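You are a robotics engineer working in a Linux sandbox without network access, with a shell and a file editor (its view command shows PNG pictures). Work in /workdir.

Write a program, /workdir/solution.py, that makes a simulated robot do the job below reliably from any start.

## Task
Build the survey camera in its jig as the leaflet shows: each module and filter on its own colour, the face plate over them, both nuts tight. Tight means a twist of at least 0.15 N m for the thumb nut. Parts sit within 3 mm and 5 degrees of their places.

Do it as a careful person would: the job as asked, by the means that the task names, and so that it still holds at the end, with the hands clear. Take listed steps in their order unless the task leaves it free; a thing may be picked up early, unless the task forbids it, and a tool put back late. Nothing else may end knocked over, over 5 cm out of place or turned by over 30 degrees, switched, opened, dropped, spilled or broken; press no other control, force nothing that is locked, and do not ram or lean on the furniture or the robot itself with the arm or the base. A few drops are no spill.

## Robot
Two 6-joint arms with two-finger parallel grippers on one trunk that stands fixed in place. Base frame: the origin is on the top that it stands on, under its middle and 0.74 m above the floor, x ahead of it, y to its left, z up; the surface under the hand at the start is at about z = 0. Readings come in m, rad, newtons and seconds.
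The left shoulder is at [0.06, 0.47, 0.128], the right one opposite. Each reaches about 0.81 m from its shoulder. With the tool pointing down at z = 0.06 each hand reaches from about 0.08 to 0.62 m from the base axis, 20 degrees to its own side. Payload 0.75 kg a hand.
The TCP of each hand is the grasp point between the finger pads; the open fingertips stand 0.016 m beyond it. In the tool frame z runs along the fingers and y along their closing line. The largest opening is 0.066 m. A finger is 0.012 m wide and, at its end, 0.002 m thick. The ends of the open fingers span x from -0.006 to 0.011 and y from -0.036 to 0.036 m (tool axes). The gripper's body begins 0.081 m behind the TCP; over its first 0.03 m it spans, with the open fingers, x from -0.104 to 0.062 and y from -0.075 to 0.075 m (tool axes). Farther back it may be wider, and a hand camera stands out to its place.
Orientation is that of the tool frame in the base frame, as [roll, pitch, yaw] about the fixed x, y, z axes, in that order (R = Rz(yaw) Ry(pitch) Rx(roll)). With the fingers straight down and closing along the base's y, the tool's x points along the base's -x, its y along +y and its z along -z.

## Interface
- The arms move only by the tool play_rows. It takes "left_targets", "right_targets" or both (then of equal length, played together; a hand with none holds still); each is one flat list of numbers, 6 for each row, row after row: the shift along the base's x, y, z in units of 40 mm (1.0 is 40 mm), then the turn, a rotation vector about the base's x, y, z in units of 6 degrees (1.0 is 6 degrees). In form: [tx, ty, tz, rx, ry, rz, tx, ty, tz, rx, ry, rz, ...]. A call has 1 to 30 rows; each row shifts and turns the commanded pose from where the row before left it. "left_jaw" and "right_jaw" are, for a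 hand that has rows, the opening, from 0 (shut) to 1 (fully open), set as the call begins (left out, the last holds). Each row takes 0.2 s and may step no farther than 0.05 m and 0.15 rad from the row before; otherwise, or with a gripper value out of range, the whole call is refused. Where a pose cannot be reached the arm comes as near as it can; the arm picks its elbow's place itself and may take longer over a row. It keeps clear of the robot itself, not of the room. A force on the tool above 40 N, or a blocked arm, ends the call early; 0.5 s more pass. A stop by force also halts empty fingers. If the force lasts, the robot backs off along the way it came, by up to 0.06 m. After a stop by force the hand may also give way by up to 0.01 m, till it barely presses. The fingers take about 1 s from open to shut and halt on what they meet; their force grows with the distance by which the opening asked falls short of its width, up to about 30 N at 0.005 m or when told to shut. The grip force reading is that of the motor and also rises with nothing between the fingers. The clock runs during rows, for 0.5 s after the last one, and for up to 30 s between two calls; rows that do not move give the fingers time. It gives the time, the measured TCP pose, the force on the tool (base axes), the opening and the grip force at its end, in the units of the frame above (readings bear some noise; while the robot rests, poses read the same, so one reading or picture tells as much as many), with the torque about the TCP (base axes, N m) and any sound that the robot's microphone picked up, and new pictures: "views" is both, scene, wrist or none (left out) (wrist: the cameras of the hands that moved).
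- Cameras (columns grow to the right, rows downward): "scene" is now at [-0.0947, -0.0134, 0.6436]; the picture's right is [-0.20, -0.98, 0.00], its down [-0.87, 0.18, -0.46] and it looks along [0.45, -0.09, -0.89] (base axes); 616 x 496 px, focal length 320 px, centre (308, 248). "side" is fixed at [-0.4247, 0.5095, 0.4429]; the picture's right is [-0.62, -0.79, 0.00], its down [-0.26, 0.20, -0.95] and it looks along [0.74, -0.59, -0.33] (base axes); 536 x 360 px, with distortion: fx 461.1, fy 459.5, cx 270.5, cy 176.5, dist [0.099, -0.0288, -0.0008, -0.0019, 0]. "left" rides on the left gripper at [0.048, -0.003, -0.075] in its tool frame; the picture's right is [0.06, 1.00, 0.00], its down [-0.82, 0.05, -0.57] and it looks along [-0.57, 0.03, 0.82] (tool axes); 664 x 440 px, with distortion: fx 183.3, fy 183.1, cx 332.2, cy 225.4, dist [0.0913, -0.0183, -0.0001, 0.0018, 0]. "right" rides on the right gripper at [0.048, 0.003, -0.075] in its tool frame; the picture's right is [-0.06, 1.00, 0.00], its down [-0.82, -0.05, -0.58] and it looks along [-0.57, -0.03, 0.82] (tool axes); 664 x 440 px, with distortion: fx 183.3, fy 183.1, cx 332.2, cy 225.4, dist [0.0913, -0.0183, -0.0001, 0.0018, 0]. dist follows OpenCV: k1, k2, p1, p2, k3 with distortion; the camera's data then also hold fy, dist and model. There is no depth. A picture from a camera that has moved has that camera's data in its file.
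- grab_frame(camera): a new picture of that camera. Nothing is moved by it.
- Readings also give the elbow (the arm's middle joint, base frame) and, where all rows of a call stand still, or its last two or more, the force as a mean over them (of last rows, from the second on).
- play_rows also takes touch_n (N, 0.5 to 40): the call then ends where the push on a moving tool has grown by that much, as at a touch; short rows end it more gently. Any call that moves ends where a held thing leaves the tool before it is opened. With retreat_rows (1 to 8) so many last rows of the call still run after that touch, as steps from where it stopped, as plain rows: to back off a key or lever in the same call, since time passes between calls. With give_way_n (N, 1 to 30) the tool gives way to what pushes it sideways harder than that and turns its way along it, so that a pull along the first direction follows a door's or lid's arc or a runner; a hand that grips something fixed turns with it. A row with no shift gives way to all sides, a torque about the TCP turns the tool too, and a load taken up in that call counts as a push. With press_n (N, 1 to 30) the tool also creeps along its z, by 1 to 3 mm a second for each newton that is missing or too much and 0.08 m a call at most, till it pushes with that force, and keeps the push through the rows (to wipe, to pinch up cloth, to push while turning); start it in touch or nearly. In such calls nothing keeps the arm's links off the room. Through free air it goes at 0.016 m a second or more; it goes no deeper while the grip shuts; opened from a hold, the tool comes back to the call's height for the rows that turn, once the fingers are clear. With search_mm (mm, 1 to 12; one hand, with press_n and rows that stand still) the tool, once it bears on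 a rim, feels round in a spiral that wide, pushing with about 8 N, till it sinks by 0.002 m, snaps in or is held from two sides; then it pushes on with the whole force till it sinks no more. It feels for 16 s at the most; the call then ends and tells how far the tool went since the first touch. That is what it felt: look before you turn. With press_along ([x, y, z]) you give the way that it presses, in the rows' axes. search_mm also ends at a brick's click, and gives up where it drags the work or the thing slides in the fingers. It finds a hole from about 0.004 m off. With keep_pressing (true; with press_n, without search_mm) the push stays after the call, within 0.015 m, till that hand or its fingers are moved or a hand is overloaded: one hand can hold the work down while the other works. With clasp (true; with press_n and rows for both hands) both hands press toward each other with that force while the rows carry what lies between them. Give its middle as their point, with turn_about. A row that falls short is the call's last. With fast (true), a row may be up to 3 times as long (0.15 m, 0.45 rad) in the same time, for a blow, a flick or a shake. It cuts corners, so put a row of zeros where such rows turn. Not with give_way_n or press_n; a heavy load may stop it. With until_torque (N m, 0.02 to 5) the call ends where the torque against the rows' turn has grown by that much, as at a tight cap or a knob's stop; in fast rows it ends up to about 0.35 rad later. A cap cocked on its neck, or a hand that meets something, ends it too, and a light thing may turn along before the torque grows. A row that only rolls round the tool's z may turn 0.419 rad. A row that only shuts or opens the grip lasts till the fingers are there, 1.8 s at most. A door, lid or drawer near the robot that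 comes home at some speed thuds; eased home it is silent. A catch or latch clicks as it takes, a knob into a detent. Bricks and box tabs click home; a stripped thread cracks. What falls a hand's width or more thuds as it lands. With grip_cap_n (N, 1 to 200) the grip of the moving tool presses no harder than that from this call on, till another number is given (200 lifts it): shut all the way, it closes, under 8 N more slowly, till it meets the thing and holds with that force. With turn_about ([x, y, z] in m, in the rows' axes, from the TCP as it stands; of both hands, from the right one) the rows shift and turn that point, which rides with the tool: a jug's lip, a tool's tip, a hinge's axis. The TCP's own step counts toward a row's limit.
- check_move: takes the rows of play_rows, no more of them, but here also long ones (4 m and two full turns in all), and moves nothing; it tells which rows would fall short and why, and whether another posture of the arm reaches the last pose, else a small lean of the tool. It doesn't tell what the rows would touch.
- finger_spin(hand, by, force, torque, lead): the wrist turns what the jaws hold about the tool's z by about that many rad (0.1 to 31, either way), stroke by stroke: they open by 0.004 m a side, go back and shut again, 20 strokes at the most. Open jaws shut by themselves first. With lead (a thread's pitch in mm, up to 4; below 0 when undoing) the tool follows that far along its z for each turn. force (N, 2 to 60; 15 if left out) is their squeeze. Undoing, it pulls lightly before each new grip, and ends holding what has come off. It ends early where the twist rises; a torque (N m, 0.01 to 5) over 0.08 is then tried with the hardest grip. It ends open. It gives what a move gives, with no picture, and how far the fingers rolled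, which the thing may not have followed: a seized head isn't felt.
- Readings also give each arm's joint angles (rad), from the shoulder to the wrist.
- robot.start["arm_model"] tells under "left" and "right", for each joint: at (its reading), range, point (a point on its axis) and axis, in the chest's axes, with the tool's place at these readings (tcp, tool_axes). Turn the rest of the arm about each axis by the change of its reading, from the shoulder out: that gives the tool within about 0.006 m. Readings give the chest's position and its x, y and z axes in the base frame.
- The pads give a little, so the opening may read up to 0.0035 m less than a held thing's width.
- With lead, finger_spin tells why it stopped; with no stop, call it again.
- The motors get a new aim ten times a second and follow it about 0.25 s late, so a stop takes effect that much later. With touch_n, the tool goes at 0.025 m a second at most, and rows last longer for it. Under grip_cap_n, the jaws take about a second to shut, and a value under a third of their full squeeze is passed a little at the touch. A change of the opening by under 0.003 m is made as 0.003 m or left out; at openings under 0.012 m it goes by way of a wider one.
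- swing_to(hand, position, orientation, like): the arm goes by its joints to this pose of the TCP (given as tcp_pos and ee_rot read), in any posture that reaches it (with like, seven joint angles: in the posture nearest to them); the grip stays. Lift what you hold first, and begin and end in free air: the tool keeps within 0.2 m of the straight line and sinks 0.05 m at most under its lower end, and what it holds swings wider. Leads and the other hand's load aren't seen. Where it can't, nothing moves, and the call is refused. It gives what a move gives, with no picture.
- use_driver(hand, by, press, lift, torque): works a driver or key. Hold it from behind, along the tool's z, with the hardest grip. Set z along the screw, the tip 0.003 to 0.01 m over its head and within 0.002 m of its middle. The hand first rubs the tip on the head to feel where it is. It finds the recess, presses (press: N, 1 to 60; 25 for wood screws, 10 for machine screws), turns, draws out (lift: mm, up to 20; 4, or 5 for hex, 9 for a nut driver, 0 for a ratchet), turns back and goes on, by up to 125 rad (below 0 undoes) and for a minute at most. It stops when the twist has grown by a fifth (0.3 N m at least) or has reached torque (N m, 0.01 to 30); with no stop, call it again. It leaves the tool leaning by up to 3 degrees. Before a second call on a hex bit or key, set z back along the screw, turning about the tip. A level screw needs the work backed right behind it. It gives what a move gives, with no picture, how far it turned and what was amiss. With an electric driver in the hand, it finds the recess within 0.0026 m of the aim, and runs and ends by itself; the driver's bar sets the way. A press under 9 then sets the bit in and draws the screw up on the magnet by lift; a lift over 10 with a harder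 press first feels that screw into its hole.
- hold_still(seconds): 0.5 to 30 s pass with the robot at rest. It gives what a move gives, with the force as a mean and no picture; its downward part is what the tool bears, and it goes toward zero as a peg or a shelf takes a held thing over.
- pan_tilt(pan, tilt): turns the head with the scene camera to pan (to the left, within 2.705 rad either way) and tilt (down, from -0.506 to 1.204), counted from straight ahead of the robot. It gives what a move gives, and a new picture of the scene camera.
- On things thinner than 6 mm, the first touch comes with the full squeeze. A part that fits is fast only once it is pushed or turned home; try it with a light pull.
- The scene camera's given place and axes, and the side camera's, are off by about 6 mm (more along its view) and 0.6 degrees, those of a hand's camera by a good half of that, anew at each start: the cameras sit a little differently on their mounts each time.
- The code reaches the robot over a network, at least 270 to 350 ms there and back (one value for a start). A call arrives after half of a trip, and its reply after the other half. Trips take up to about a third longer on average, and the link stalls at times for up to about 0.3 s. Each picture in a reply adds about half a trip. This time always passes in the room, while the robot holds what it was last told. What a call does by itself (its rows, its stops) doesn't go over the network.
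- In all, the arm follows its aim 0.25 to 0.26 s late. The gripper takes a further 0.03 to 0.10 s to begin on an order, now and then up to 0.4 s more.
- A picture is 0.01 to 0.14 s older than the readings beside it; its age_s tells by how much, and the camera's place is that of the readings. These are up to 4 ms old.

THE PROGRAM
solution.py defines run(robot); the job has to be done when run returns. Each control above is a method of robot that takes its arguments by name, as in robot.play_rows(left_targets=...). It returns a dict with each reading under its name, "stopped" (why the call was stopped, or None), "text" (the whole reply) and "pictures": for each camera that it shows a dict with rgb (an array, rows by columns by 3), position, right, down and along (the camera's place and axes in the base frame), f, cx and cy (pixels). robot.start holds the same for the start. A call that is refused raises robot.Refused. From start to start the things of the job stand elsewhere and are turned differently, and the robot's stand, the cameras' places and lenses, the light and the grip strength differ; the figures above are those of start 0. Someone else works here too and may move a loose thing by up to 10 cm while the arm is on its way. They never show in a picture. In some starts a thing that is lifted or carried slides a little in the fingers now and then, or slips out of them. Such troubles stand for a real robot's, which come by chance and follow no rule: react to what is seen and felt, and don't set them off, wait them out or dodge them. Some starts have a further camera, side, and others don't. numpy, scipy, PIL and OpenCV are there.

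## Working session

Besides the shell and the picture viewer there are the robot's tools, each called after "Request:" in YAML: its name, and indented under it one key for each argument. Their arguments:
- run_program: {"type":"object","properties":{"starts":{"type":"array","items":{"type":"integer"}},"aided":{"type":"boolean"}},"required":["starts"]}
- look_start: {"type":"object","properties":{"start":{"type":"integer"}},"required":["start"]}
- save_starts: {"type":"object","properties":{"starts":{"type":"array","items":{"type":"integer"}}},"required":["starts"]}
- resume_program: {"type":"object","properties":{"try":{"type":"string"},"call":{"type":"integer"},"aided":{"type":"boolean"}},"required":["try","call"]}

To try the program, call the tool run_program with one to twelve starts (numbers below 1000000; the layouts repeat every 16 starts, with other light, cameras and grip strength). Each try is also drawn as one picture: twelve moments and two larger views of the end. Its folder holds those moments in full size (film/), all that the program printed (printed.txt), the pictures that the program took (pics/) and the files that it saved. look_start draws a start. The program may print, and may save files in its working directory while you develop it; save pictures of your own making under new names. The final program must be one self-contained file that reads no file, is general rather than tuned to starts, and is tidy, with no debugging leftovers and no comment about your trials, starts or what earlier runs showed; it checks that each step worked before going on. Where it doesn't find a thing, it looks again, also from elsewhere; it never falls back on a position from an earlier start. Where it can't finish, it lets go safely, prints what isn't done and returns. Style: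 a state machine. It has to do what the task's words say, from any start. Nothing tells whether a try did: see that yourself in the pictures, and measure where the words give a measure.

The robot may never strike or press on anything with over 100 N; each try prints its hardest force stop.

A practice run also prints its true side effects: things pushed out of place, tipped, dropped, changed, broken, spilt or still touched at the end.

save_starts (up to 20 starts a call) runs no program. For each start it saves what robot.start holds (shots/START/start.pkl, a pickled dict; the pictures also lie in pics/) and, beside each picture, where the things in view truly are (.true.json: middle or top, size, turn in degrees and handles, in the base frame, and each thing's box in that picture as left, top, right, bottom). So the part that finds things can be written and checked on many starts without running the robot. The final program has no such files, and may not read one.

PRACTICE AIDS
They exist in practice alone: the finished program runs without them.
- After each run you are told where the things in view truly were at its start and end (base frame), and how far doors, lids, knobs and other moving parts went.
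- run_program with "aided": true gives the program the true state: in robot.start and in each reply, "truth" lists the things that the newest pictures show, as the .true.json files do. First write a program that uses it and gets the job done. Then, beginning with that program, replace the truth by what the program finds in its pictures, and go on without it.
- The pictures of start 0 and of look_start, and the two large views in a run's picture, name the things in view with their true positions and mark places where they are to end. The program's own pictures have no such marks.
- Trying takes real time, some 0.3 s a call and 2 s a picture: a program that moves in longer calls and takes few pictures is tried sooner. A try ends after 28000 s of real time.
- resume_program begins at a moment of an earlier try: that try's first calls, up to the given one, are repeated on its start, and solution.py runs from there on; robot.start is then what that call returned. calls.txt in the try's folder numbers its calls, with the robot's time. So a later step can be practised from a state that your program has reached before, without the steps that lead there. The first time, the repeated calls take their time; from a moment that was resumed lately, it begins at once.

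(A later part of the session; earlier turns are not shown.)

```bash
cd /workdir && cat build.sh && wc -l src/* dev/*.py && cat src/a_geometry* src/b_shapes* src/c_parts*
```

```text
#!/bin/bash
cd /workdir
if [ "$1" = final ]; then cat src/[a-z]_*.py > solution.py; else cat src/[a-z]_*.py dev/trace.py $1 > solution.py; fi
python -m pyflakes solution.py 2>/dev/null; python -c "import ast;ast.parse(open('solution.py').read())"; wc -l solution.py
    76 src/a_geometry.py
    87 src/b_shapes.py
   103 src/c_parts.py
   208 src/d_vision.py
   130 src/e_survey.py
   325 src/f_arm.py
   240 src/g_bench.py
   481 src/h_job.py
    69 dev/ba.py
    26 dev/ba_prep.py
    36 dev/base.py
    42 dev/common.py
    49 dev/d1.py
    34 dev/e1.py
    42 dev/e10.py
    14 dev/e11.py
     8 dev/e12.py
    14 dev/e2.py
    25 dev/e3.py
    10 dev/e4.py
    31 dev/e5.py
     5 dev/e6.py
   102 dev/e7.py
    46 dev/e7lib.py
    21 dev/e8.py
    10 dev/e9.py
    13 dev/ev1.py
    18 dev/ev2.py
    19 dev/fr.py
     3 dev/fr2.py
     5 dev/fr3.py
    11 dev/k1.py
    19 dev/k2.py
    16 dev/k3.py
    23 dev/k4.py
    29 dev/k5.py
    20 dev/k6.py
    18 dev/k7.py
    53 dev/k8.py
    28 dev/kin.py
    42 dev/lib.py
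    10 dev/logwrap.py
    60 dev/m1.py
    18 dev/m2.py
    21 dev/mont.py
    30 dev/pl.py
    11 dev/plot.py
    32 dev/revive.py
    18 dev/slips.py
    10 dev/summ.py
    15 dev/sv.py
     5 dev/t.py
    74 dev/trace.py
    85 dev/vis.py
    16 dev/x1.py
    12 dev/x_nut1.py
    19 dev/x_nut2.py
  2987 total
import itertools
from collections import Counter, namedtuple

import cv2
import numpy as np
from scipy import ndimage
from scipy.spatial.transform import Rotation

# ----------------------------------------------------------------------------- geometry

MM = 0.001
DEG = np.pi / 180
X, Y, Z = np.eye(3)


def turn(vector):
    """Rotation matrix of a rotation vector."""
    return cv2.Rodrigues(np.asarray(vector, float))[0]


def turn_of(matrix):
    """Rotation vector of a rotation matrix."""
    return Rotation.from_matrix(matrix).as_rotvec()


def unit(vector):
    vector = np.asarray(vector, float)
    return vector / np.maximum(np.linalg.norm(vector, axis=-1, keepdims=True), 1e-12)


def square_up(matrix):
    u, _, vt = np.linalg.svd(np.asarray(matrix, float))
    return u @ vt


def wrap(angle, period=2 * np.pi):
    return (angle + period / 2) % period - period / 2


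class Pose:
    """A rigid transform: position p and rotation matrix R."""

    def __init__(self, p=(0, 0, 0), R=np.eye(3)):
        self.p, self.R = np.array(p, float), np.array(R, float)

    @staticmethod
    def flat(x, y, z=0.0, yaw=0.0):
        return Pose((x, y, z), turn(Z * yaw))

    def __matmul__(self, other):
        if isinstance(other, Pose):
            return Pose(self.p + self.R @ other.p, self.R @ other.R)
        return np.asarray(other, float) @ self.R.T + self.p

    @property
    def inv(self):
        return Pose(-self.R.T @ self.p, self.R.T)

    @property
    def yaw(self):
        return np.arctan2(self.R[1, 0], self.R[0, 0])

    @property
    def lean(self):
        return np.arccos(np.clip(self.R[2, 2], -1, 1))

    def moved(self, shift):
        return Pose(self.p + shift, self.R)

    def nudged(self, twist):
        """Shifted and turned about its own origin, by a twist in the outer axes."""
        return Pose(self.p + twist[:3], turn(twist[3:]) @ self.R)

    def twist_to(self, other):
        return np.r_[other.p - self.p, turn_of(other.R @ self.R.T)]


# ----------------------------------------------------------------------------- shapes of the parts

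# An upright cylinder or box. Three paints are special: "hole" is cut out of the other solids of its
# shape, "line" is only a thin dark outline, and "skip" hides things but has no edges of its own.
Solid = namedtuple("Solid", "round x y hx hy z0 z1 paint")
FILM = 0.02 * MM


def disc(paint, diameter, z0, z1, x=0.0, y=0.0):
    return Solid(True, x, y, diameter / 2, diameter / 2, z0, z1, paint)


def block(paint, sx, sy, z0, z1, x=0.0, y=0.0):
    return Solid(False, x, y, sx / 2, sy / 2, z0, z1, paint)


def span_inside(solid, eye, rays):
    """Where rays from eye enter and leave a solid (enter > leave for a miss)."""
    rays = np.where(np.abs(rays) < 1e-12, 1e-12, rays)
    origin = eye - (solid.x, solid.y, 0)
    a = (np.array([-solid.hx, -solid.hy, solid.z0]) - origin) / rays
    b = (np.array([solid.hx, solid.hy, solid.z1]) - origin) / rays
    enter, leave = np.minimum(a, b).max(-1), np.maximum(a, b).min(-1)
    if solid.round:
        square = rays[..., 0] ** 2 + rays[..., 1] ** 2
        middle = -(rays[..., :2] @ origin[:2]) / square
        half = middle ** 2 - (origin[:2] @ origin[:2] - solid.hx ** 2) / square
        root = np.sqrt(np.maximum(half, 0))
        enter = np.maximum(enter, middle - root)
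        leave = np.where(half > 0, np.minimum(leave, middle + root), -np.inf)
    return enter, leave


def cast(scene, eye, rays):
    """Distance and paint of the first thing on each ray; scene is a list of (shape, pose)."""
    depth = np.full(rays.shape[:-1], np.inf)
    paint = np.full(rays.shape[:-1], "", dtype="U8")
    for shape, pose in scene:
        own_eye, own_rays = pose.inv @ eye, rays @ pose.R
        holes = [span_inside(s, own_eye, own_rays) for s in shape if s.paint == "hole"]
        for solid in shape:
            if solid.paint in ("hole", "line"):
                continue
            enter, leave = span_inside(solid, own_eye, own_rays)
            for hole_in, hole_out in holes:
                enter = np.where((hole_in <= enter) & (enter < hole_out), hole_out, enter)
            hit = (enter < leave) & (enter > 0) & (enter < depth)
            depth[hit], paint[hit] = enter[hit], solid.paint
    return depth, paint


def wire(shape, eye, step):
    """Points and tangents along all lines of a shape that may show as edges from eye."""
    points, tangents = [np.zeros((0, 3))], [np.zeros((0, 3))]

    def line(a, b):
        a, b = np.array(a), np.array(b)
        length = np.linalg.norm(b - a)
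        margin = min(1.5 * MM, length / 4) / length
        share = np.linspace(margin, 1 - margin, max(2, int(length / step)))[:, None]
        points.append(a + (b - a) * share)
        tangents.append(np.tile((b - a) / length, (len(share), 1)))

    for s in shape:
        tall = s.z1 - s.z0 > 0.5 * MM
        levels = (s.z0, s.z1) if tall else (s.z1,)
        if s.round:
            angle = np.linspace(0, 2 * np.pi, max(8, int(2 * np.pi * s.hx / step)), endpoint=False)
            ring = np.c_[np.cos(angle), np.sin(angle), 0 * angle]
            for z in levels:
                points.append(ring * s.hx + (s.x, s.y, z))
                tangents.append(np.cross(Z, ring))
            off = eye[:2] - (s.x, s.y)
            spread = np.arccos(min(1.0, s.hx / max(np.linalg.norm(off), 1e-9)))
            sides = np.arctan2(off[1], off[0]) + np.array([-spread, spread])
            posts = np.c_[s.x + s.hx * np.cos(sides), s.y + s.hx * np.sin(sides)]
        else:
            posts = np.array([(s.x + i * s.hx, s.y + j * s.hy) for i, j in ((1, 1), (-1, 1), (-1, -1), (1, -1))])
            for z in levels:
                for a, b in zip(posts, np.roll(posts, 1, 0)):
                    line((*a, z), (*b, z))
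        if s.z1 - s.z0 > 4 * MM:
            for post in posts:
                line((*post, s.z0), (*post, s.z1))
    return np.vstack(points), np.vstack(tangents)



COLOURS = ("red", "green", "blue", "purple")
CORNERS = ((1, 1), (1, -1), (-1, 1), (-1, -1))
PITCH = 25 * MM            # pockets lie this far from the housing's middle, along both axes
STUD = 68 * MM             # and the studs this far along its y
RIM = 28.5 * MM            # heights above the table
FLOOR = 16 * MM
POST_TOP = 45.6 * MM
STUD_TOP = 55 * MM
BODY = 26 * MM             # height of a module without its lens barrel
BARREL_TOP = 36.8 * MM
SHEET = 2.8 * MM           # thickness of the face plate
SEAT = FLOOR + 0.5 * MM    # underside of a seated module
LEAFLET_WIDTH = 0.42
LEAFLET_LEAN = 20 * DEG
LEAFLET = [block("skip", 0.15, LEAFLET_WIDTH, 0, 0.285, 0.075)]
JIG = [block("white", 136 * MM, 178 * MM, 0, 8 * MM), block("white", 118 * MM, 118 * MM, 8 * MM, 18 * MM)]
MAST = [disc("skip", 0.1, 0, 0.02), disc("skip", 0.07, 0, 0.7)]
ARM_BASE = [disc("skip", 0.19, 0, 0.17)]
TABLE = [block("skip", 2, 2, -0.1, 0)]


def housing_shape(frames):
    shape = [block("white", 100 * MM, 100 * MM, 8 * MM, RIM)]
    for (i, j), colour in zip(CORNERS, frames):
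        shape.append(block(colour, 39.85 * MM, 39.85 * MM, RIM, RIM + FILM, i * PITCH, j * PITCH))
        shape.append(block("hole", 31.3 * MM, 31.3 * MM, FLOOR, RIM + 2 * FILM, i * PITCH, j * PITCH))
    for side in (-1, 1):
        shape.append(disc("white", 14 * MM, 8 * MM, POST_TOP, 0, side * STUD))
        shape.append(disc("skip", 5 * MM, POST_TOP, STUD_TOP, 0, side * STUD))
    return shape


def module_shape(colour):
    screws = [disc("white", 3 * MM, BODY, BODY + FILM, i * 11.95 * MM, j * 11.95 * MM) for i, j in CORNERS]
    return [block(colour, 29.2 * MM, 29.2 * MM, 0, BODY), disc("black", 15.6 * MM, BODY, BARREL_TOP), *screws]


def filter_shape(colour):
    return [disc(colour, 28.7 * MM, 0, 2 * MM), disc(colour, 21.85 * MM, 2 * MM, 15.7 * MM),
            disc(colour, 17.9 * MM, 15.7 * MM, 18.3 * MM), disc("line", 15.85 * MM, 18.3 * MM, 18.3 * MM)]


def plate_shape(paint="black"):
    shape = [block(paint, 156 * MM, 92.3 * MM, 0, SHEET), block(paint, 14 * MM, 14 * MM, SHEET, 25 * MM),
             disc("red", 10.8 * MM, 25 * MM, 25 * MM + FILM)]
    shape += [disc("hole", 23.65 * MM, -FILM, SHEET + FILM, i * PITCH, j * PITCH) for i, j in CORNERS]
    return shape + [disc("hole", 5.6 * MM, -FILM, SHEET + FILM, i * STUD, 0) for i in (-1, 1)]


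def nut_shape(paint="gold"):
    """Only its top has a colour of its own; the sides mirror what is around."""
    return [disc(paint, 23.3 * MM, 20.7 * MM, 21.1 * MM), disc("skip", 23.2 * MM, 9.3 * MM, 20.7 * MM),
            disc("skip", 14 * MM, 0, 9.3 * MM), disc("black", 5.1 * MM, 21.1 * MM, 21.1 * MM + FILM)]


# width: what the jaws read on it; opening, release: the jaws before taking it and after letting it go;
# tips: the fingertips' height over its underside; pad: the point of the tool that is put on its axis;
# top: where the gripped stretch ends; period: the turn after which it looks the same (small if round);
# entry: how far above its seat it first meets the work.
Kind = namedtuple("Kind", "name shape width opening release tips pad top period entry")
MODULE = Kind("camera module", module_shape, 28.7 * MM, 47 * MM, 38 * MM, 8 * MM, (3.3 * MM, 0, 11 * MM), BODY, 90 * DEG, RIM - SEAT)
FILTER = Kind("lens filter", filter_shape, 20.7 * MM, 42 * MM, 32 * MM, 5 * MM, (3.3 * MM, 0, 11 * MM), 15.7 * MM, 15 * DEG, BARREL_TOP - BODY)
PLATE = Kind("face plate", plate_shape, 15 * MM, 34 * MM, 24 * MM, 6 * MM, (3.3 * MM, 0, 11 * MM), 25 * MM, 180 * DEG, 15.5 * MM)
NUT = Kind("thumb nut", nut_shape, 22.5 * MM, 41 * MM, 32 * MM, 3 * MM, (0.5 * MM, 0, 4 * MM), 21.2 * MM, 15 * DEG, 0)


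def finger_shape(opening):
    """The two fingers in the tool frame, a little generous; edges that they hide are left out."""
    shape = []
    for back in np.arange(0, 64, 8) * MM:
        far = back + 8 * MM
        x0, x1 = -2.5 * MM - 0.36 * far, 9.7 * MM + 0.2 * far
        y0, y1 = opening / 2 - 0.5 * MM + 0.09 * back, opening / 2 + 3 * MM + 0.5 * far
        for side in (-1, 1):
            shape.append(block("skip", x1 - x0, y1 - y0, 16 * MM - far, 16.5 * MM - back, (x0 + x1) / 2, side * (y0 + y1) / 2))
    return shape


def hand_points(opening):
    """Points on the outside of the fingers, and on that of the gripper's body, in the tool frame."""
    fingers = [(x, side * y, 16 * MM - back)
               for back in np.array([0, 4, 8, 13, 19, 26, 35, 45, 60, 78]) * MM for side in (-1, 1)
               for x in np.linspace(-1.5 * MM - 0.35 * back, 8.7 * MM + 0.2 * back, 3)
               for y in (opening / 2 + 0.1 * back, opening / 2 + 2.5 * MM + 0.5 * min(back, 0.06))]
    body = [(x, y, z) for z in (-0.081, -0.111, -0.15) for x in np.linspace(-0.104, 0.062, 7) for y in np.linspace(-0.075, 0.075, 7)]
    camera = [(x, y, -0.062) for x in (0.034, 0.064) for y in (-0.016, 0.016)]
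    return np.array(fingers), np.array(body + camera)


def clearance(points, scene):
    """How far points stay from a list of (shape, pose); below zero where they are inside."""
    least = 1.0
    for shape, pose in scene:
        own = pose.inv @ points
        for s in shape:
            if s.paint != "hole" and s.z1 - s.z0 > 2 * FILM:
                across = np.abs(own[:, :2] - (s.x, s.y))
                gaps = [np.hypot(*across.T) - s.hx] if s.round else list((across - (s.hx, s.hy)).T)
                gaps = np.array(gaps + [np.maximum(s.z0 - own[:, 2], own[:, 2] - s.z1)])
                least = min(least, (np.linalg.norm(np.maximum(gaps, 0), axis=0) + np.minimum(gaps.max(0), 0)).min())
    return least
```

```bash
cd /workdir && cat src/d_vision* src/e_survey*
```

```text
# ----------------------------------------------------------------------------- pictures and edge fitting

def log_colour(rgb):
    return np.log(np.asarray(rgb, np.float32) + 12)


def chroma(rgb):
    """Colour apart from brightness, as a complex number."""
    r, g, b = np.moveaxis(log_colour(rgb), -1, 0)
    return (2 * r - g - b) / 6 ** 0.5 + 1j * (g - b) / 2 ** 0.5


HUES = {"red": 0, "gold": 48, "green": 132, "blue": 212, "purple": 277}
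NEUTRAL = ("", "white", "skip")


def likeness(rgb, paint):
    """How strongly colours speak for a paint; about 0 for neutral ones."""
    if paint in HUES:
        own = chroma(rgb) * np.exp(-1j * HUES[paint] * DEG)
        return np.clip(own.real - 0.8 * np.abs(own.imag), -0.1, 1.1)
    if paint == "black":
        return np.clip(0.6 * (np.log(200) - log_colour(rgb).max(-1)) - 0.6 * np.abs(chroma(rgb)), -0.3, 1.2)
    return np.zeros(np.shape(rgb)[:-1])


class View:
    """A picture, its lens, and the pose of its camera (x right, y down, z along)."""

    def __init__(self, picture, pose=None):
        self.rgb = np.asarray(picture["rgb"], np.float32)
        self.focal = np.array([picture["f"], picture.get("fy") or picture["f"]], float)
        self.centre = np.array([picture["cx"], picture["cy"]], float) - 0.5
        self.dist = np.zeros(5) if picture.get("dist") is None else np.array(picture["dist"], float)
        axes = np.array([picture["right"], picture["down"], picture["along"]], float).T
        self.pose = pose or Pose(picture["position"], square_up(axes))

    def _bend(self, x, y):
        k1, k2, p1, p2, k3 = self.dist
        r2 = np.minimum(x * x + y * y, 4.5)
        gain = 1 + r2 * (k1 + r2 * (k2 + r2 * k3))
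        bent = (x * gain + 2 * p1 * x * y + p2 * (r2 + 2 * x * x), y * gain + p1 * (r2 + 2 * y * y) + 2 * p2 * x * y)
        return np.stack(bent, -1) * self.focal + self.centre

    def pixel(self, points):
        own = self.pose.inv @ points
        depth = np.maximum(own[..., 2], 1e-4)
        return self._bend(own[..., 0] / depth, own[..., 1] / depth)

    def ray(self, pixels):
        flat = (pixels - self.centre) / self.focal
        for _ in range(10 if self.dist.any() else 0):
            flat = flat + 0.9 * (pixels - self._bend(flat[..., 0], flat[..., 1])) / self.focal
        return unit(np.concatenate([flat, np.ones_like(flat[..., :1])], -1)) @ self.pose.R.T

    def on_level(self, pixels, z):
        rays = self.ray(np.asarray(pixels, float))
        return self.pose.p + rays * ((z - self.pose.p[2]) / np.minimum(rays[..., 2:], -1e-3))

    def shows(self, pixels, margin=0):
        height, width = self.rgb.shape[:2]
        return np.all((pixels >= margin) & (pixels <= np.array([width, height]) - 1 - margin), -1)

    def colour(self, pixels):
        return sample(self.rgb, pixels)


def sample(image, pixels):
    """Bilinear values of an image at (column, row) places."""
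    height, width = image.shape[:2]
    u = np.clip(pixels[..., 0], 0, width - 1.001)
    v = np.clip(pixels[..., 1], 0, height - 1.001)
    i, j = u.astype(int), v.astype(int)
    a, b = u - i, v - j
    if image.ndim == 3:
        a, b = a[..., None], b[..., None]
    return (image[j, i] * (1 - a) + image[j, i + 1] * a) * (1 - b) + (image[j + 1, i] * (1 - a) + image[j + 1, i + 1] * a) * b


Edges = namedtuple("Edges", "points normals behind ahead")
Fit = namedtuple("Fit", "pose share count information")
SWELLS = np.array([0.3, 0.4])        # pixels


def visible_edges(view, shape, pose, others=(), step=1.5 * MM, room=1.5):
    """The places where a shape shows a clean change of paint, with the paints on both sides."""
    eye = view.pose.p
    borders, lines = (wire([s for s in shape if s.paint != "skip" and (s.paint == "line") == thin], pose.inv @ eye, step)
                      for thin in (False, True))
    points, tangents = np.hstack([borders, lines])
    thin = np.arange(len(points)) >= len(borders[0])
    pixels = view.pixel(pose @ points)
    along = unit(view.pixel(pose @ (points + tangents * 1e-5)) - pixels)
    normals = np.c_[along[:, 1], -along[:, 0]]
    probes = pixels[:, None] + normals[:, None] * np.array([-room, -0.1, 0.1, room])[:, None]
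    depth, paint = cast([(shape, pose), *others], eye, view.ray(probes))
    own = np.abs(depth[:, 1:3] - np.linalg.norm(pose @ points - eye, axis=1)[:, None]) < 1.5 * MM
    nearest = own[np.arange(len(own)), depth[:, 1:3].argmin(1)]
    coloured = (own & np.isin(paint[:, 1:3], list(HUES))).any(1)
    good = (paint[:, 0] == paint[:, 1]) & ((paint[:, 1] == paint[:, 2]) == thin) & (paint[:, 2] == paint[:, 3])
    good &= nearest & view.shows(pixels, 4) & (coloured | (paint != "skip").all(1)) & ~np.isin(paint, NEUTRAL).all(1)
    paint[thin] = "line"
    return Edges(points[good], normals[good], paint[good, 1], paint[good, 2])


def contrast(edges, colours):
    """For colours sampled across each edge: high on its near side, low on its far side."""
    value = np.zeros(colours.shape[:-1])
    for paint in set(edges.behind) | set(edges.ahead):
        for side, sign in ((edges.behind, 1), (edges.ahead, -1)):
            rows = side == paint
            value[rows] += sign * likeness(colours[rows], paint)
    return value


def find_edges(view, edges, pose, reach):
    """The nearest fitting edge across each expected one: its pixel, and whether there is one."""
    fine, gap = 0.25, 6
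    offsets = np.arange(-reach - 2.5, reach + 2.51, fine)
    start = view.pixel(pose @ edges.points)
    colours = view.colour(start[:, None] + edges.normals[:, None] * offsets[:, None])
    value = contrast(edges, colours)
    drop = np.zeros_like(value)
    drop[:, gap:-gap] = value[:, :-2 * gap] - value[:, 2 * gap:]
    change = ndimage.gaussian_filter1d(colours, 2.5, axis=1, order=1, mode="nearest")
    slope = np.linalg.norm(change, axis=2)
    for side, sign in ((edges.behind, -1), (edges.ahead, 1)):
        slope[side == "gold"] = np.maximum(sign * change[side == "gold"] @ (1, 0, -1), 0)
    thin = edges.behind == "line"
    slope[thin] = drop[thin] = np.maximum(40 * ndimage.gaussian_filter1d(log_colour(colours[thin]).max(-1), 3, axis=1, order=2), 0)
    peak = (slope >= np.roll(slope, 1, 1)) & (slope > np.roll(slope, -1, 1)) & (np.abs(offsets) <= reach)
    merit = np.where(peak & (drop > 0.07), np.minimum(drop, 0.5) * np.sqrt(slope), 0)
    merit *= np.exp(-0.5 * (offsets / reach) ** 2)
    best, rows = np.clip(merit.argmax(1), 1, len(offsets) - 2), np.arange(len(start))
    a, b, c = slope[rows, best - 1], slope[rows, best], slope[rows, best + 1]
    offset = offsets[best] + fine * np.clip(0.5 * (a - c) / np.minimum(a - 2 * b + c, -1e-9), -1, 1)
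    return start + edges.normals * offset[:, None], merit[rows, best] > 0


def slide_search(view, shape, pose, radius, others=(), yaws=(0.0,), stride=2 * MM, axes=(X, Y)):
    """The shift along two axes, and the turn about the upright, that best lay a shape on the picture."""
    grid = np.arange(-radius, radius + 1e-9, stride)
    shifts = grid[:, None, None] * axes[0] + grid[None, :, None] * axes[1]
    shifts = shifts[np.linalg.norm(shifts, axis=2) <= radius + 1e-9]
    soft = cv2.GaussianBlur(view.rgb, (0, 0), 1.0)
    shade = log_colour(soft.max(-1))
    maps, best = {}, (-np.inf, pose)
    for yaw in yaws:
        turned = Pose(pose.p, turn(Z * yaw) @ pose.R)
        edges = shape if isinstance(shape, Edges) else visible_edges(view, shape, turned, others, 2 * MM)
        if len(edges.points) < 6:
            continue
        edges = Edges(*(field[::max(1, len(edges.points) // 90)] for field in edges))
        thin = edges.behind == "line"
        pixels = view.pixel((turned @ edges.points)[:, None] + shifts)
        drop = np.zeros(pixels.shape[:2])
        for paint in (set(edges.behind) | set(edges.ahead)) - {"line"}:
            if paint not in maps:
                maps[paint] = likeness(soft, paint)
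            for side, sign in ((edges.behind, 1), (edges.ahead, -1)):
                rows = side == paint
                across = 2.0 * edges.normals[rows, None]
                drop[rows] += sign * (sample(maps[paint], pixels[rows] - across) - sample(maps[paint], pixels[rows] + across))
        if thin.any():
            across = 2.0 * edges.normals[thin, None]
            left, middle, right = (sample(shade, pixels[thin] + k * across) for k in (-1, 0, 1))
            drop[thin] = 2 * (np.minimum(left, right) - middle)
        score = np.tanh(drop / 0.3).mean(0)
        if score.max() > best[0]:
            best = (score.max(), turned.moved(shifts[score.argmax()]))
    return best[1], best[0]


def fit(view, shape, pose, spread, others=(), prior=None, reaches=(4, 2.5, 1.5, 1.5), step=1.5 * MM):
    """Moves a shape (or given edges) onto a picture. spread says how far it may lie from prior.

    Blur and light let painted areas and thin rings seem a little larger or smaller than they are;
    these two swells are further unknowns.
    """
    prior = prior or pose
    spread = np.asarray(spread, float)
    firmness = np.diag(np.r_[np.zeros(6), SWELLS ** -2])
    firmness[:6, :6] = np.diag(spread ** -2.0) if spread.ndim == 1 else np.linalg.inv(spread)
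    swells = np.zeros(2)
    for reach in reaches:
        edges = shape if isinstance(shape, Edges) else visible_edges(view, shape, pose, others, step)
        if len(edges.points) < 6:
            return Fit(pose, 0.0, 0, np.zeros((6, 6)))
        seen, found = find_edges(view, edges, pose, reach)
        outward = np.c_[np.isin(edges.ahead, NEUTRAL) * 1.0 - np.isin(edges.behind, NEUTRAL), edges.behind == "line"]
        noise = 0.15 * max(1.0, found.sum() / 25) ** 0.5

        def miss(candidate):
            return np.sum((view.pixel(candidate @ edges.points) - seen) * edges.normals, 1) + outward @ swells

        error = miss(pose)
        slopes = np.column_stack([(miss(pose.nudged(d * 1e-5)) - error) / 1e-5 for d in np.eye(6)] + [outward])
        change = np.zeros(8)
        for scale in np.linspace(reach / 2, max(reach / 5, 0.3), 5):
            weight = found / (1 + ((error + slopes @ change) / scale) ** 2) ** 1.5 / noise ** 2
            information = slopes.T @ (slopes * weight[:, None])
            pull = firmness @ np.r_[pose.twist_to(prior), -swells] - slopes.T @ (weight * error)
            change = np.linalg.solve(information + firmness, pull)
        pose, swells = pose.nudged(change[:6]), swells + change[6:]
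    count = int(np.sum(found & (np.abs(miss(pose)) < 0.7)))
    cross = information[:6, 6:]
    return Fit(pose, count / len(found), count, information[:6, :6] - cross @ np.linalg.solve((information + firmness)[6:, 6:], cross.T))

# ----------------------------------------------------------------------------- finding things on the table

CELL = 3 * MM
GROUND = np.stack(np.meshgrid(np.arange(-0.09, 0.78, CELL), np.arange(-0.69, 0.69, CELL), indexing="ij"), -1)
Patch = namedtuple("Patch", "place area dark")


def within_work(place):
    return (place[..., 0] > -0.06) & (place[..., 0] < 0.6) & (np.abs(place[..., 1]) < 0.66)


def footprint(solids, spots):
    """Which of some places (x, y) lie over a list of solids."""
    inside = np.zeros(spots.shape[:-1], bool)
    for s in solids:
        across = np.abs(spots - (s.x, s.y))
        inside |= np.linalg.norm(across, axis=-1) < s.hx if s.round else np.all(across < (s.hx, s.hy), -1)
    return inside


class Survey:
    """A picture of the table, searched for the things of the job."""

    def __init__(self, view, hidden=()):
        self.view = view
        height, width = view.rgb.shape[:2]
        self.pixels = np.stack(np.meshgrid(np.arange(width), np.arange(height)), -1).astype(float)
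        self.rays = view.ray(self.pixels)
        self.spots = view.pose.p + self.rays * ((0.012 - view.pose.p[2]) / np.minimum(self.rays[..., 2:], -1e-3))
        self.open = cast(hidden, view.pose.p, self.rays)[0] == np.inf
        near = self.open & (np.abs(self.spots[..., 0] - 0.27) < 0.25) & (np.abs(self.spots[..., 1]) < 0.6)
        self.soft = cv2.GaussianBlur(view.rgb, (0, 0), 0.7)
        self.table = np.median(self.soft[near], 0) if near.any() else np.full(3, 128.0)
        self.strange = np.clip(np.abs(chroma(self.soft) - chroma(self.table)) / max(0.2, 0.7 * abs(chroma(self.table))), 0, 1)

    def from_above(self, image, z, unseen):
        pixels = self.view.pixel(np.dstack([GROUND, np.full(GROUND.shape[:2], z)]))
        known = self.view.shows(pixels) & (sample(self.open.astype(float), pixels) > 0.5)
        return np.where(known, sample(image, pixels), unseen).astype(np.float32)

    def outline(self, zones, z, yaws, allowed):
        """The flat pose at which weighted zones (weight, solids, cut-outs) best sort things from table."""
        plan = self.from_above(self.strange, z, 0.5)
        half = int(max(np.hypot(abs(s.x) + s.hx, abs(s.y) + s.hy) for _, solids, _ in zones for s in solids) / CELL) + 1
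        grid = np.stack(np.meshgrid(*[np.arange(-half, half + 1) * CELL] * 2, indexing="ij"), -1)
        best = (None, -1.0)
        for yaw in yaws:
            own = grid @ turn(Z * yaw)[:2, :2]
            masks = [(weight, footprint(solids, own) & ~footprint(cuts, own)) for weight, solids, cuts in zones]
            kernel = sum(weight * mask / mask.sum() for weight, mask in masks).astype(np.float32)
            score = np.where(allowed, cv2.filter2D(plan, -1, kernel, borderType=cv2.BORDER_REPLICATE), -1)
            if score.max() > best[1]:
                best = (Pose.flat(*GROUND.reshape(-1, 2)[score.argmax()], 0, yaw), score.max())
        return best

    def leaflet(self):
        """The middle of the leaflet's foot, with x pointing behind it; or None."""
        sheet = [block("", 0.05, LEAFLET_WIDTH, 0, 0, 0.025)]
        front = [block("", 0.03, LEAFLET_WIDTH, 0, 0, -0.015)]
        beside = [block("", 0.03, 0.04, 0, 0, 0.015, side * (LEAFLET_WIDTH / 2 + 0.03)) for side in (-1, 1)]
        pose, score = self.outline([(1, sheet, []), (-0.7, front, []), (-0.3, beside, [])], 0,
                                   np.arange(-45, 46, 3) * DEG, GROUND[..., 0] > 0.3)
        return pose if score > 0.6 else None

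    def housing(self):
        """The housing's pose and the colours of its frames, or None."""
        base = JIG[:1]
        around = [block("", 2 * base[0].hx + 0.04, 2 * base[0].hy + 0.04, 0, 0)]
        jig, score = self.outline([(1, base, []), (-1, around, base)], base[0].z1, np.arange(-90, 90, 3) * DEG,
                                  (np.abs(GROUND[..., 0] - 0.3) < 0.2) & (np.abs(GROUND[..., 1]) < 0.35))
        if score < 0.45:
            return None
        along = np.linspace(-1, 1, 9)
        square = 17.8 * MM * np.array([(t, s) for t in along for s in (-1, 1)] + [(s, t) for t in along for s in (-1, 1)])
        frames = np.array([np.c_[square + PITCH * np.array(corner), np.full(len(square), RIM)] for corner in CORNERS])
        steps = np.arange(-14, 14.1, 1.0) * MM
        shifts = np.stack(np.meshgrid(steps, steps, [0], indexing="ij"), -1).reshape(-1, 3)
        best = (-np.inf,)
        for yaw in np.arange(-6, 6.1, 1.0) * DEG:
            pose = Pose(jig.p, turn(Z * yaw) @ jig.R)
            tints = chroma(self.view.colour(self.view.pixel((pose @ frames)[:, :, None] + shifts))).mean(1)
            tints -= tints.mean(0)
            for order in itertools.permutations(COLOURS):
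                score = sum((tint * np.exp(-1j * HUES[colour] * DEG)).real for tint, colour in zip(tints, order))
                if score.max() > best[0]:
                    best = (score.max(), pose.moved(shifts[score.argmax()]), order)
        return best[1:] if best[0] > 0.25 else None

    def plate(self, allowed):
        """The face plate's pose, or None."""
        sheet, holes = plate_shape()[:1], [s for s in plate_shape() if s.paint == "hole" and s.hx > 5 * MM]
        around = [block("", 2 * sheet[0].hx + 0.03, 2 * sheet[0].hy + 0.03, 0, 0)]
        cores = [s._replace(hx=0.6 * s.hx) for s in holes]
        pose, score = self.outline([(1, sheet, holes), (-0.55, around, sheet), (-0.45, cores, [])], SHEET,
                                   np.arange(-90, 90, 4) * DEG, allowed)
        return pose if score > 0.55 else None

    def patches(self, paint, known):
        """The small patches of a paint that lie on the table, those on known things left out."""
        value = likeness(self.soft, paint) - max(likeness(self.table, paint), 0)
        if paint == "gold":
            value = likeness(self.soft * (self.table.mean() / self.table) ** 0.3, paint)
        labels = ndimage.label((value > 0.16) & self.open)[0]
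        found = []
        for index, box in enumerate(ndimage.find_objects(labels), 1):
            box = tuple(slice(max(side.start - 6, 0), side.stop + 6) for side in box)
            own = labels[box] == index
            if not 4 <= own.sum() <= 5000:
                continue
            own[own] = cast(known, self.view.pose.p, self.rays[box][own])[0] == np.inf
            own &= value[box] > 0.45 * value[box][own].max(initial=0)
            if own.sum() < 4:
                continue
            place = self.spots[box][own].mean(0)
            seen = self.view.pose.inv @ place
            area = own.sum() * seen[2] ** 3 / np.linalg.norm(seen) / self.view.focal.prod()
            close = ndimage.binary_dilation(own, iterations=3)
            around = ndimage.binary_dilation(own, iterations=6) & ~close
            if within_work(place) and area < 2500 * MM ** 2 and np.sum(self.strange[box][around] < 0.6) > 0.62 * around.sum():
                dark = np.percentile(self.soft[box][close].max(-1), 2) / np.median(self.soft[box][around].max(-1))
                found.append(Patch(place * (1, 1, 0), area, dark))
        merged = []
        for patch in sorted(found, key=lambda patch: -patch.area):
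            twin = next((k for k, other in enumerate(merged) if np.linalg.norm(other.place - patch.place) < 28 * MM), None)
            if twin is None:
                merged.append(patch)
            else:
                merged[twin] = merged[twin]._replace(area=merged[twin].area + patch.area)
        return [patch for patch in merged if patch.area > 120 * MM ** 2]
```

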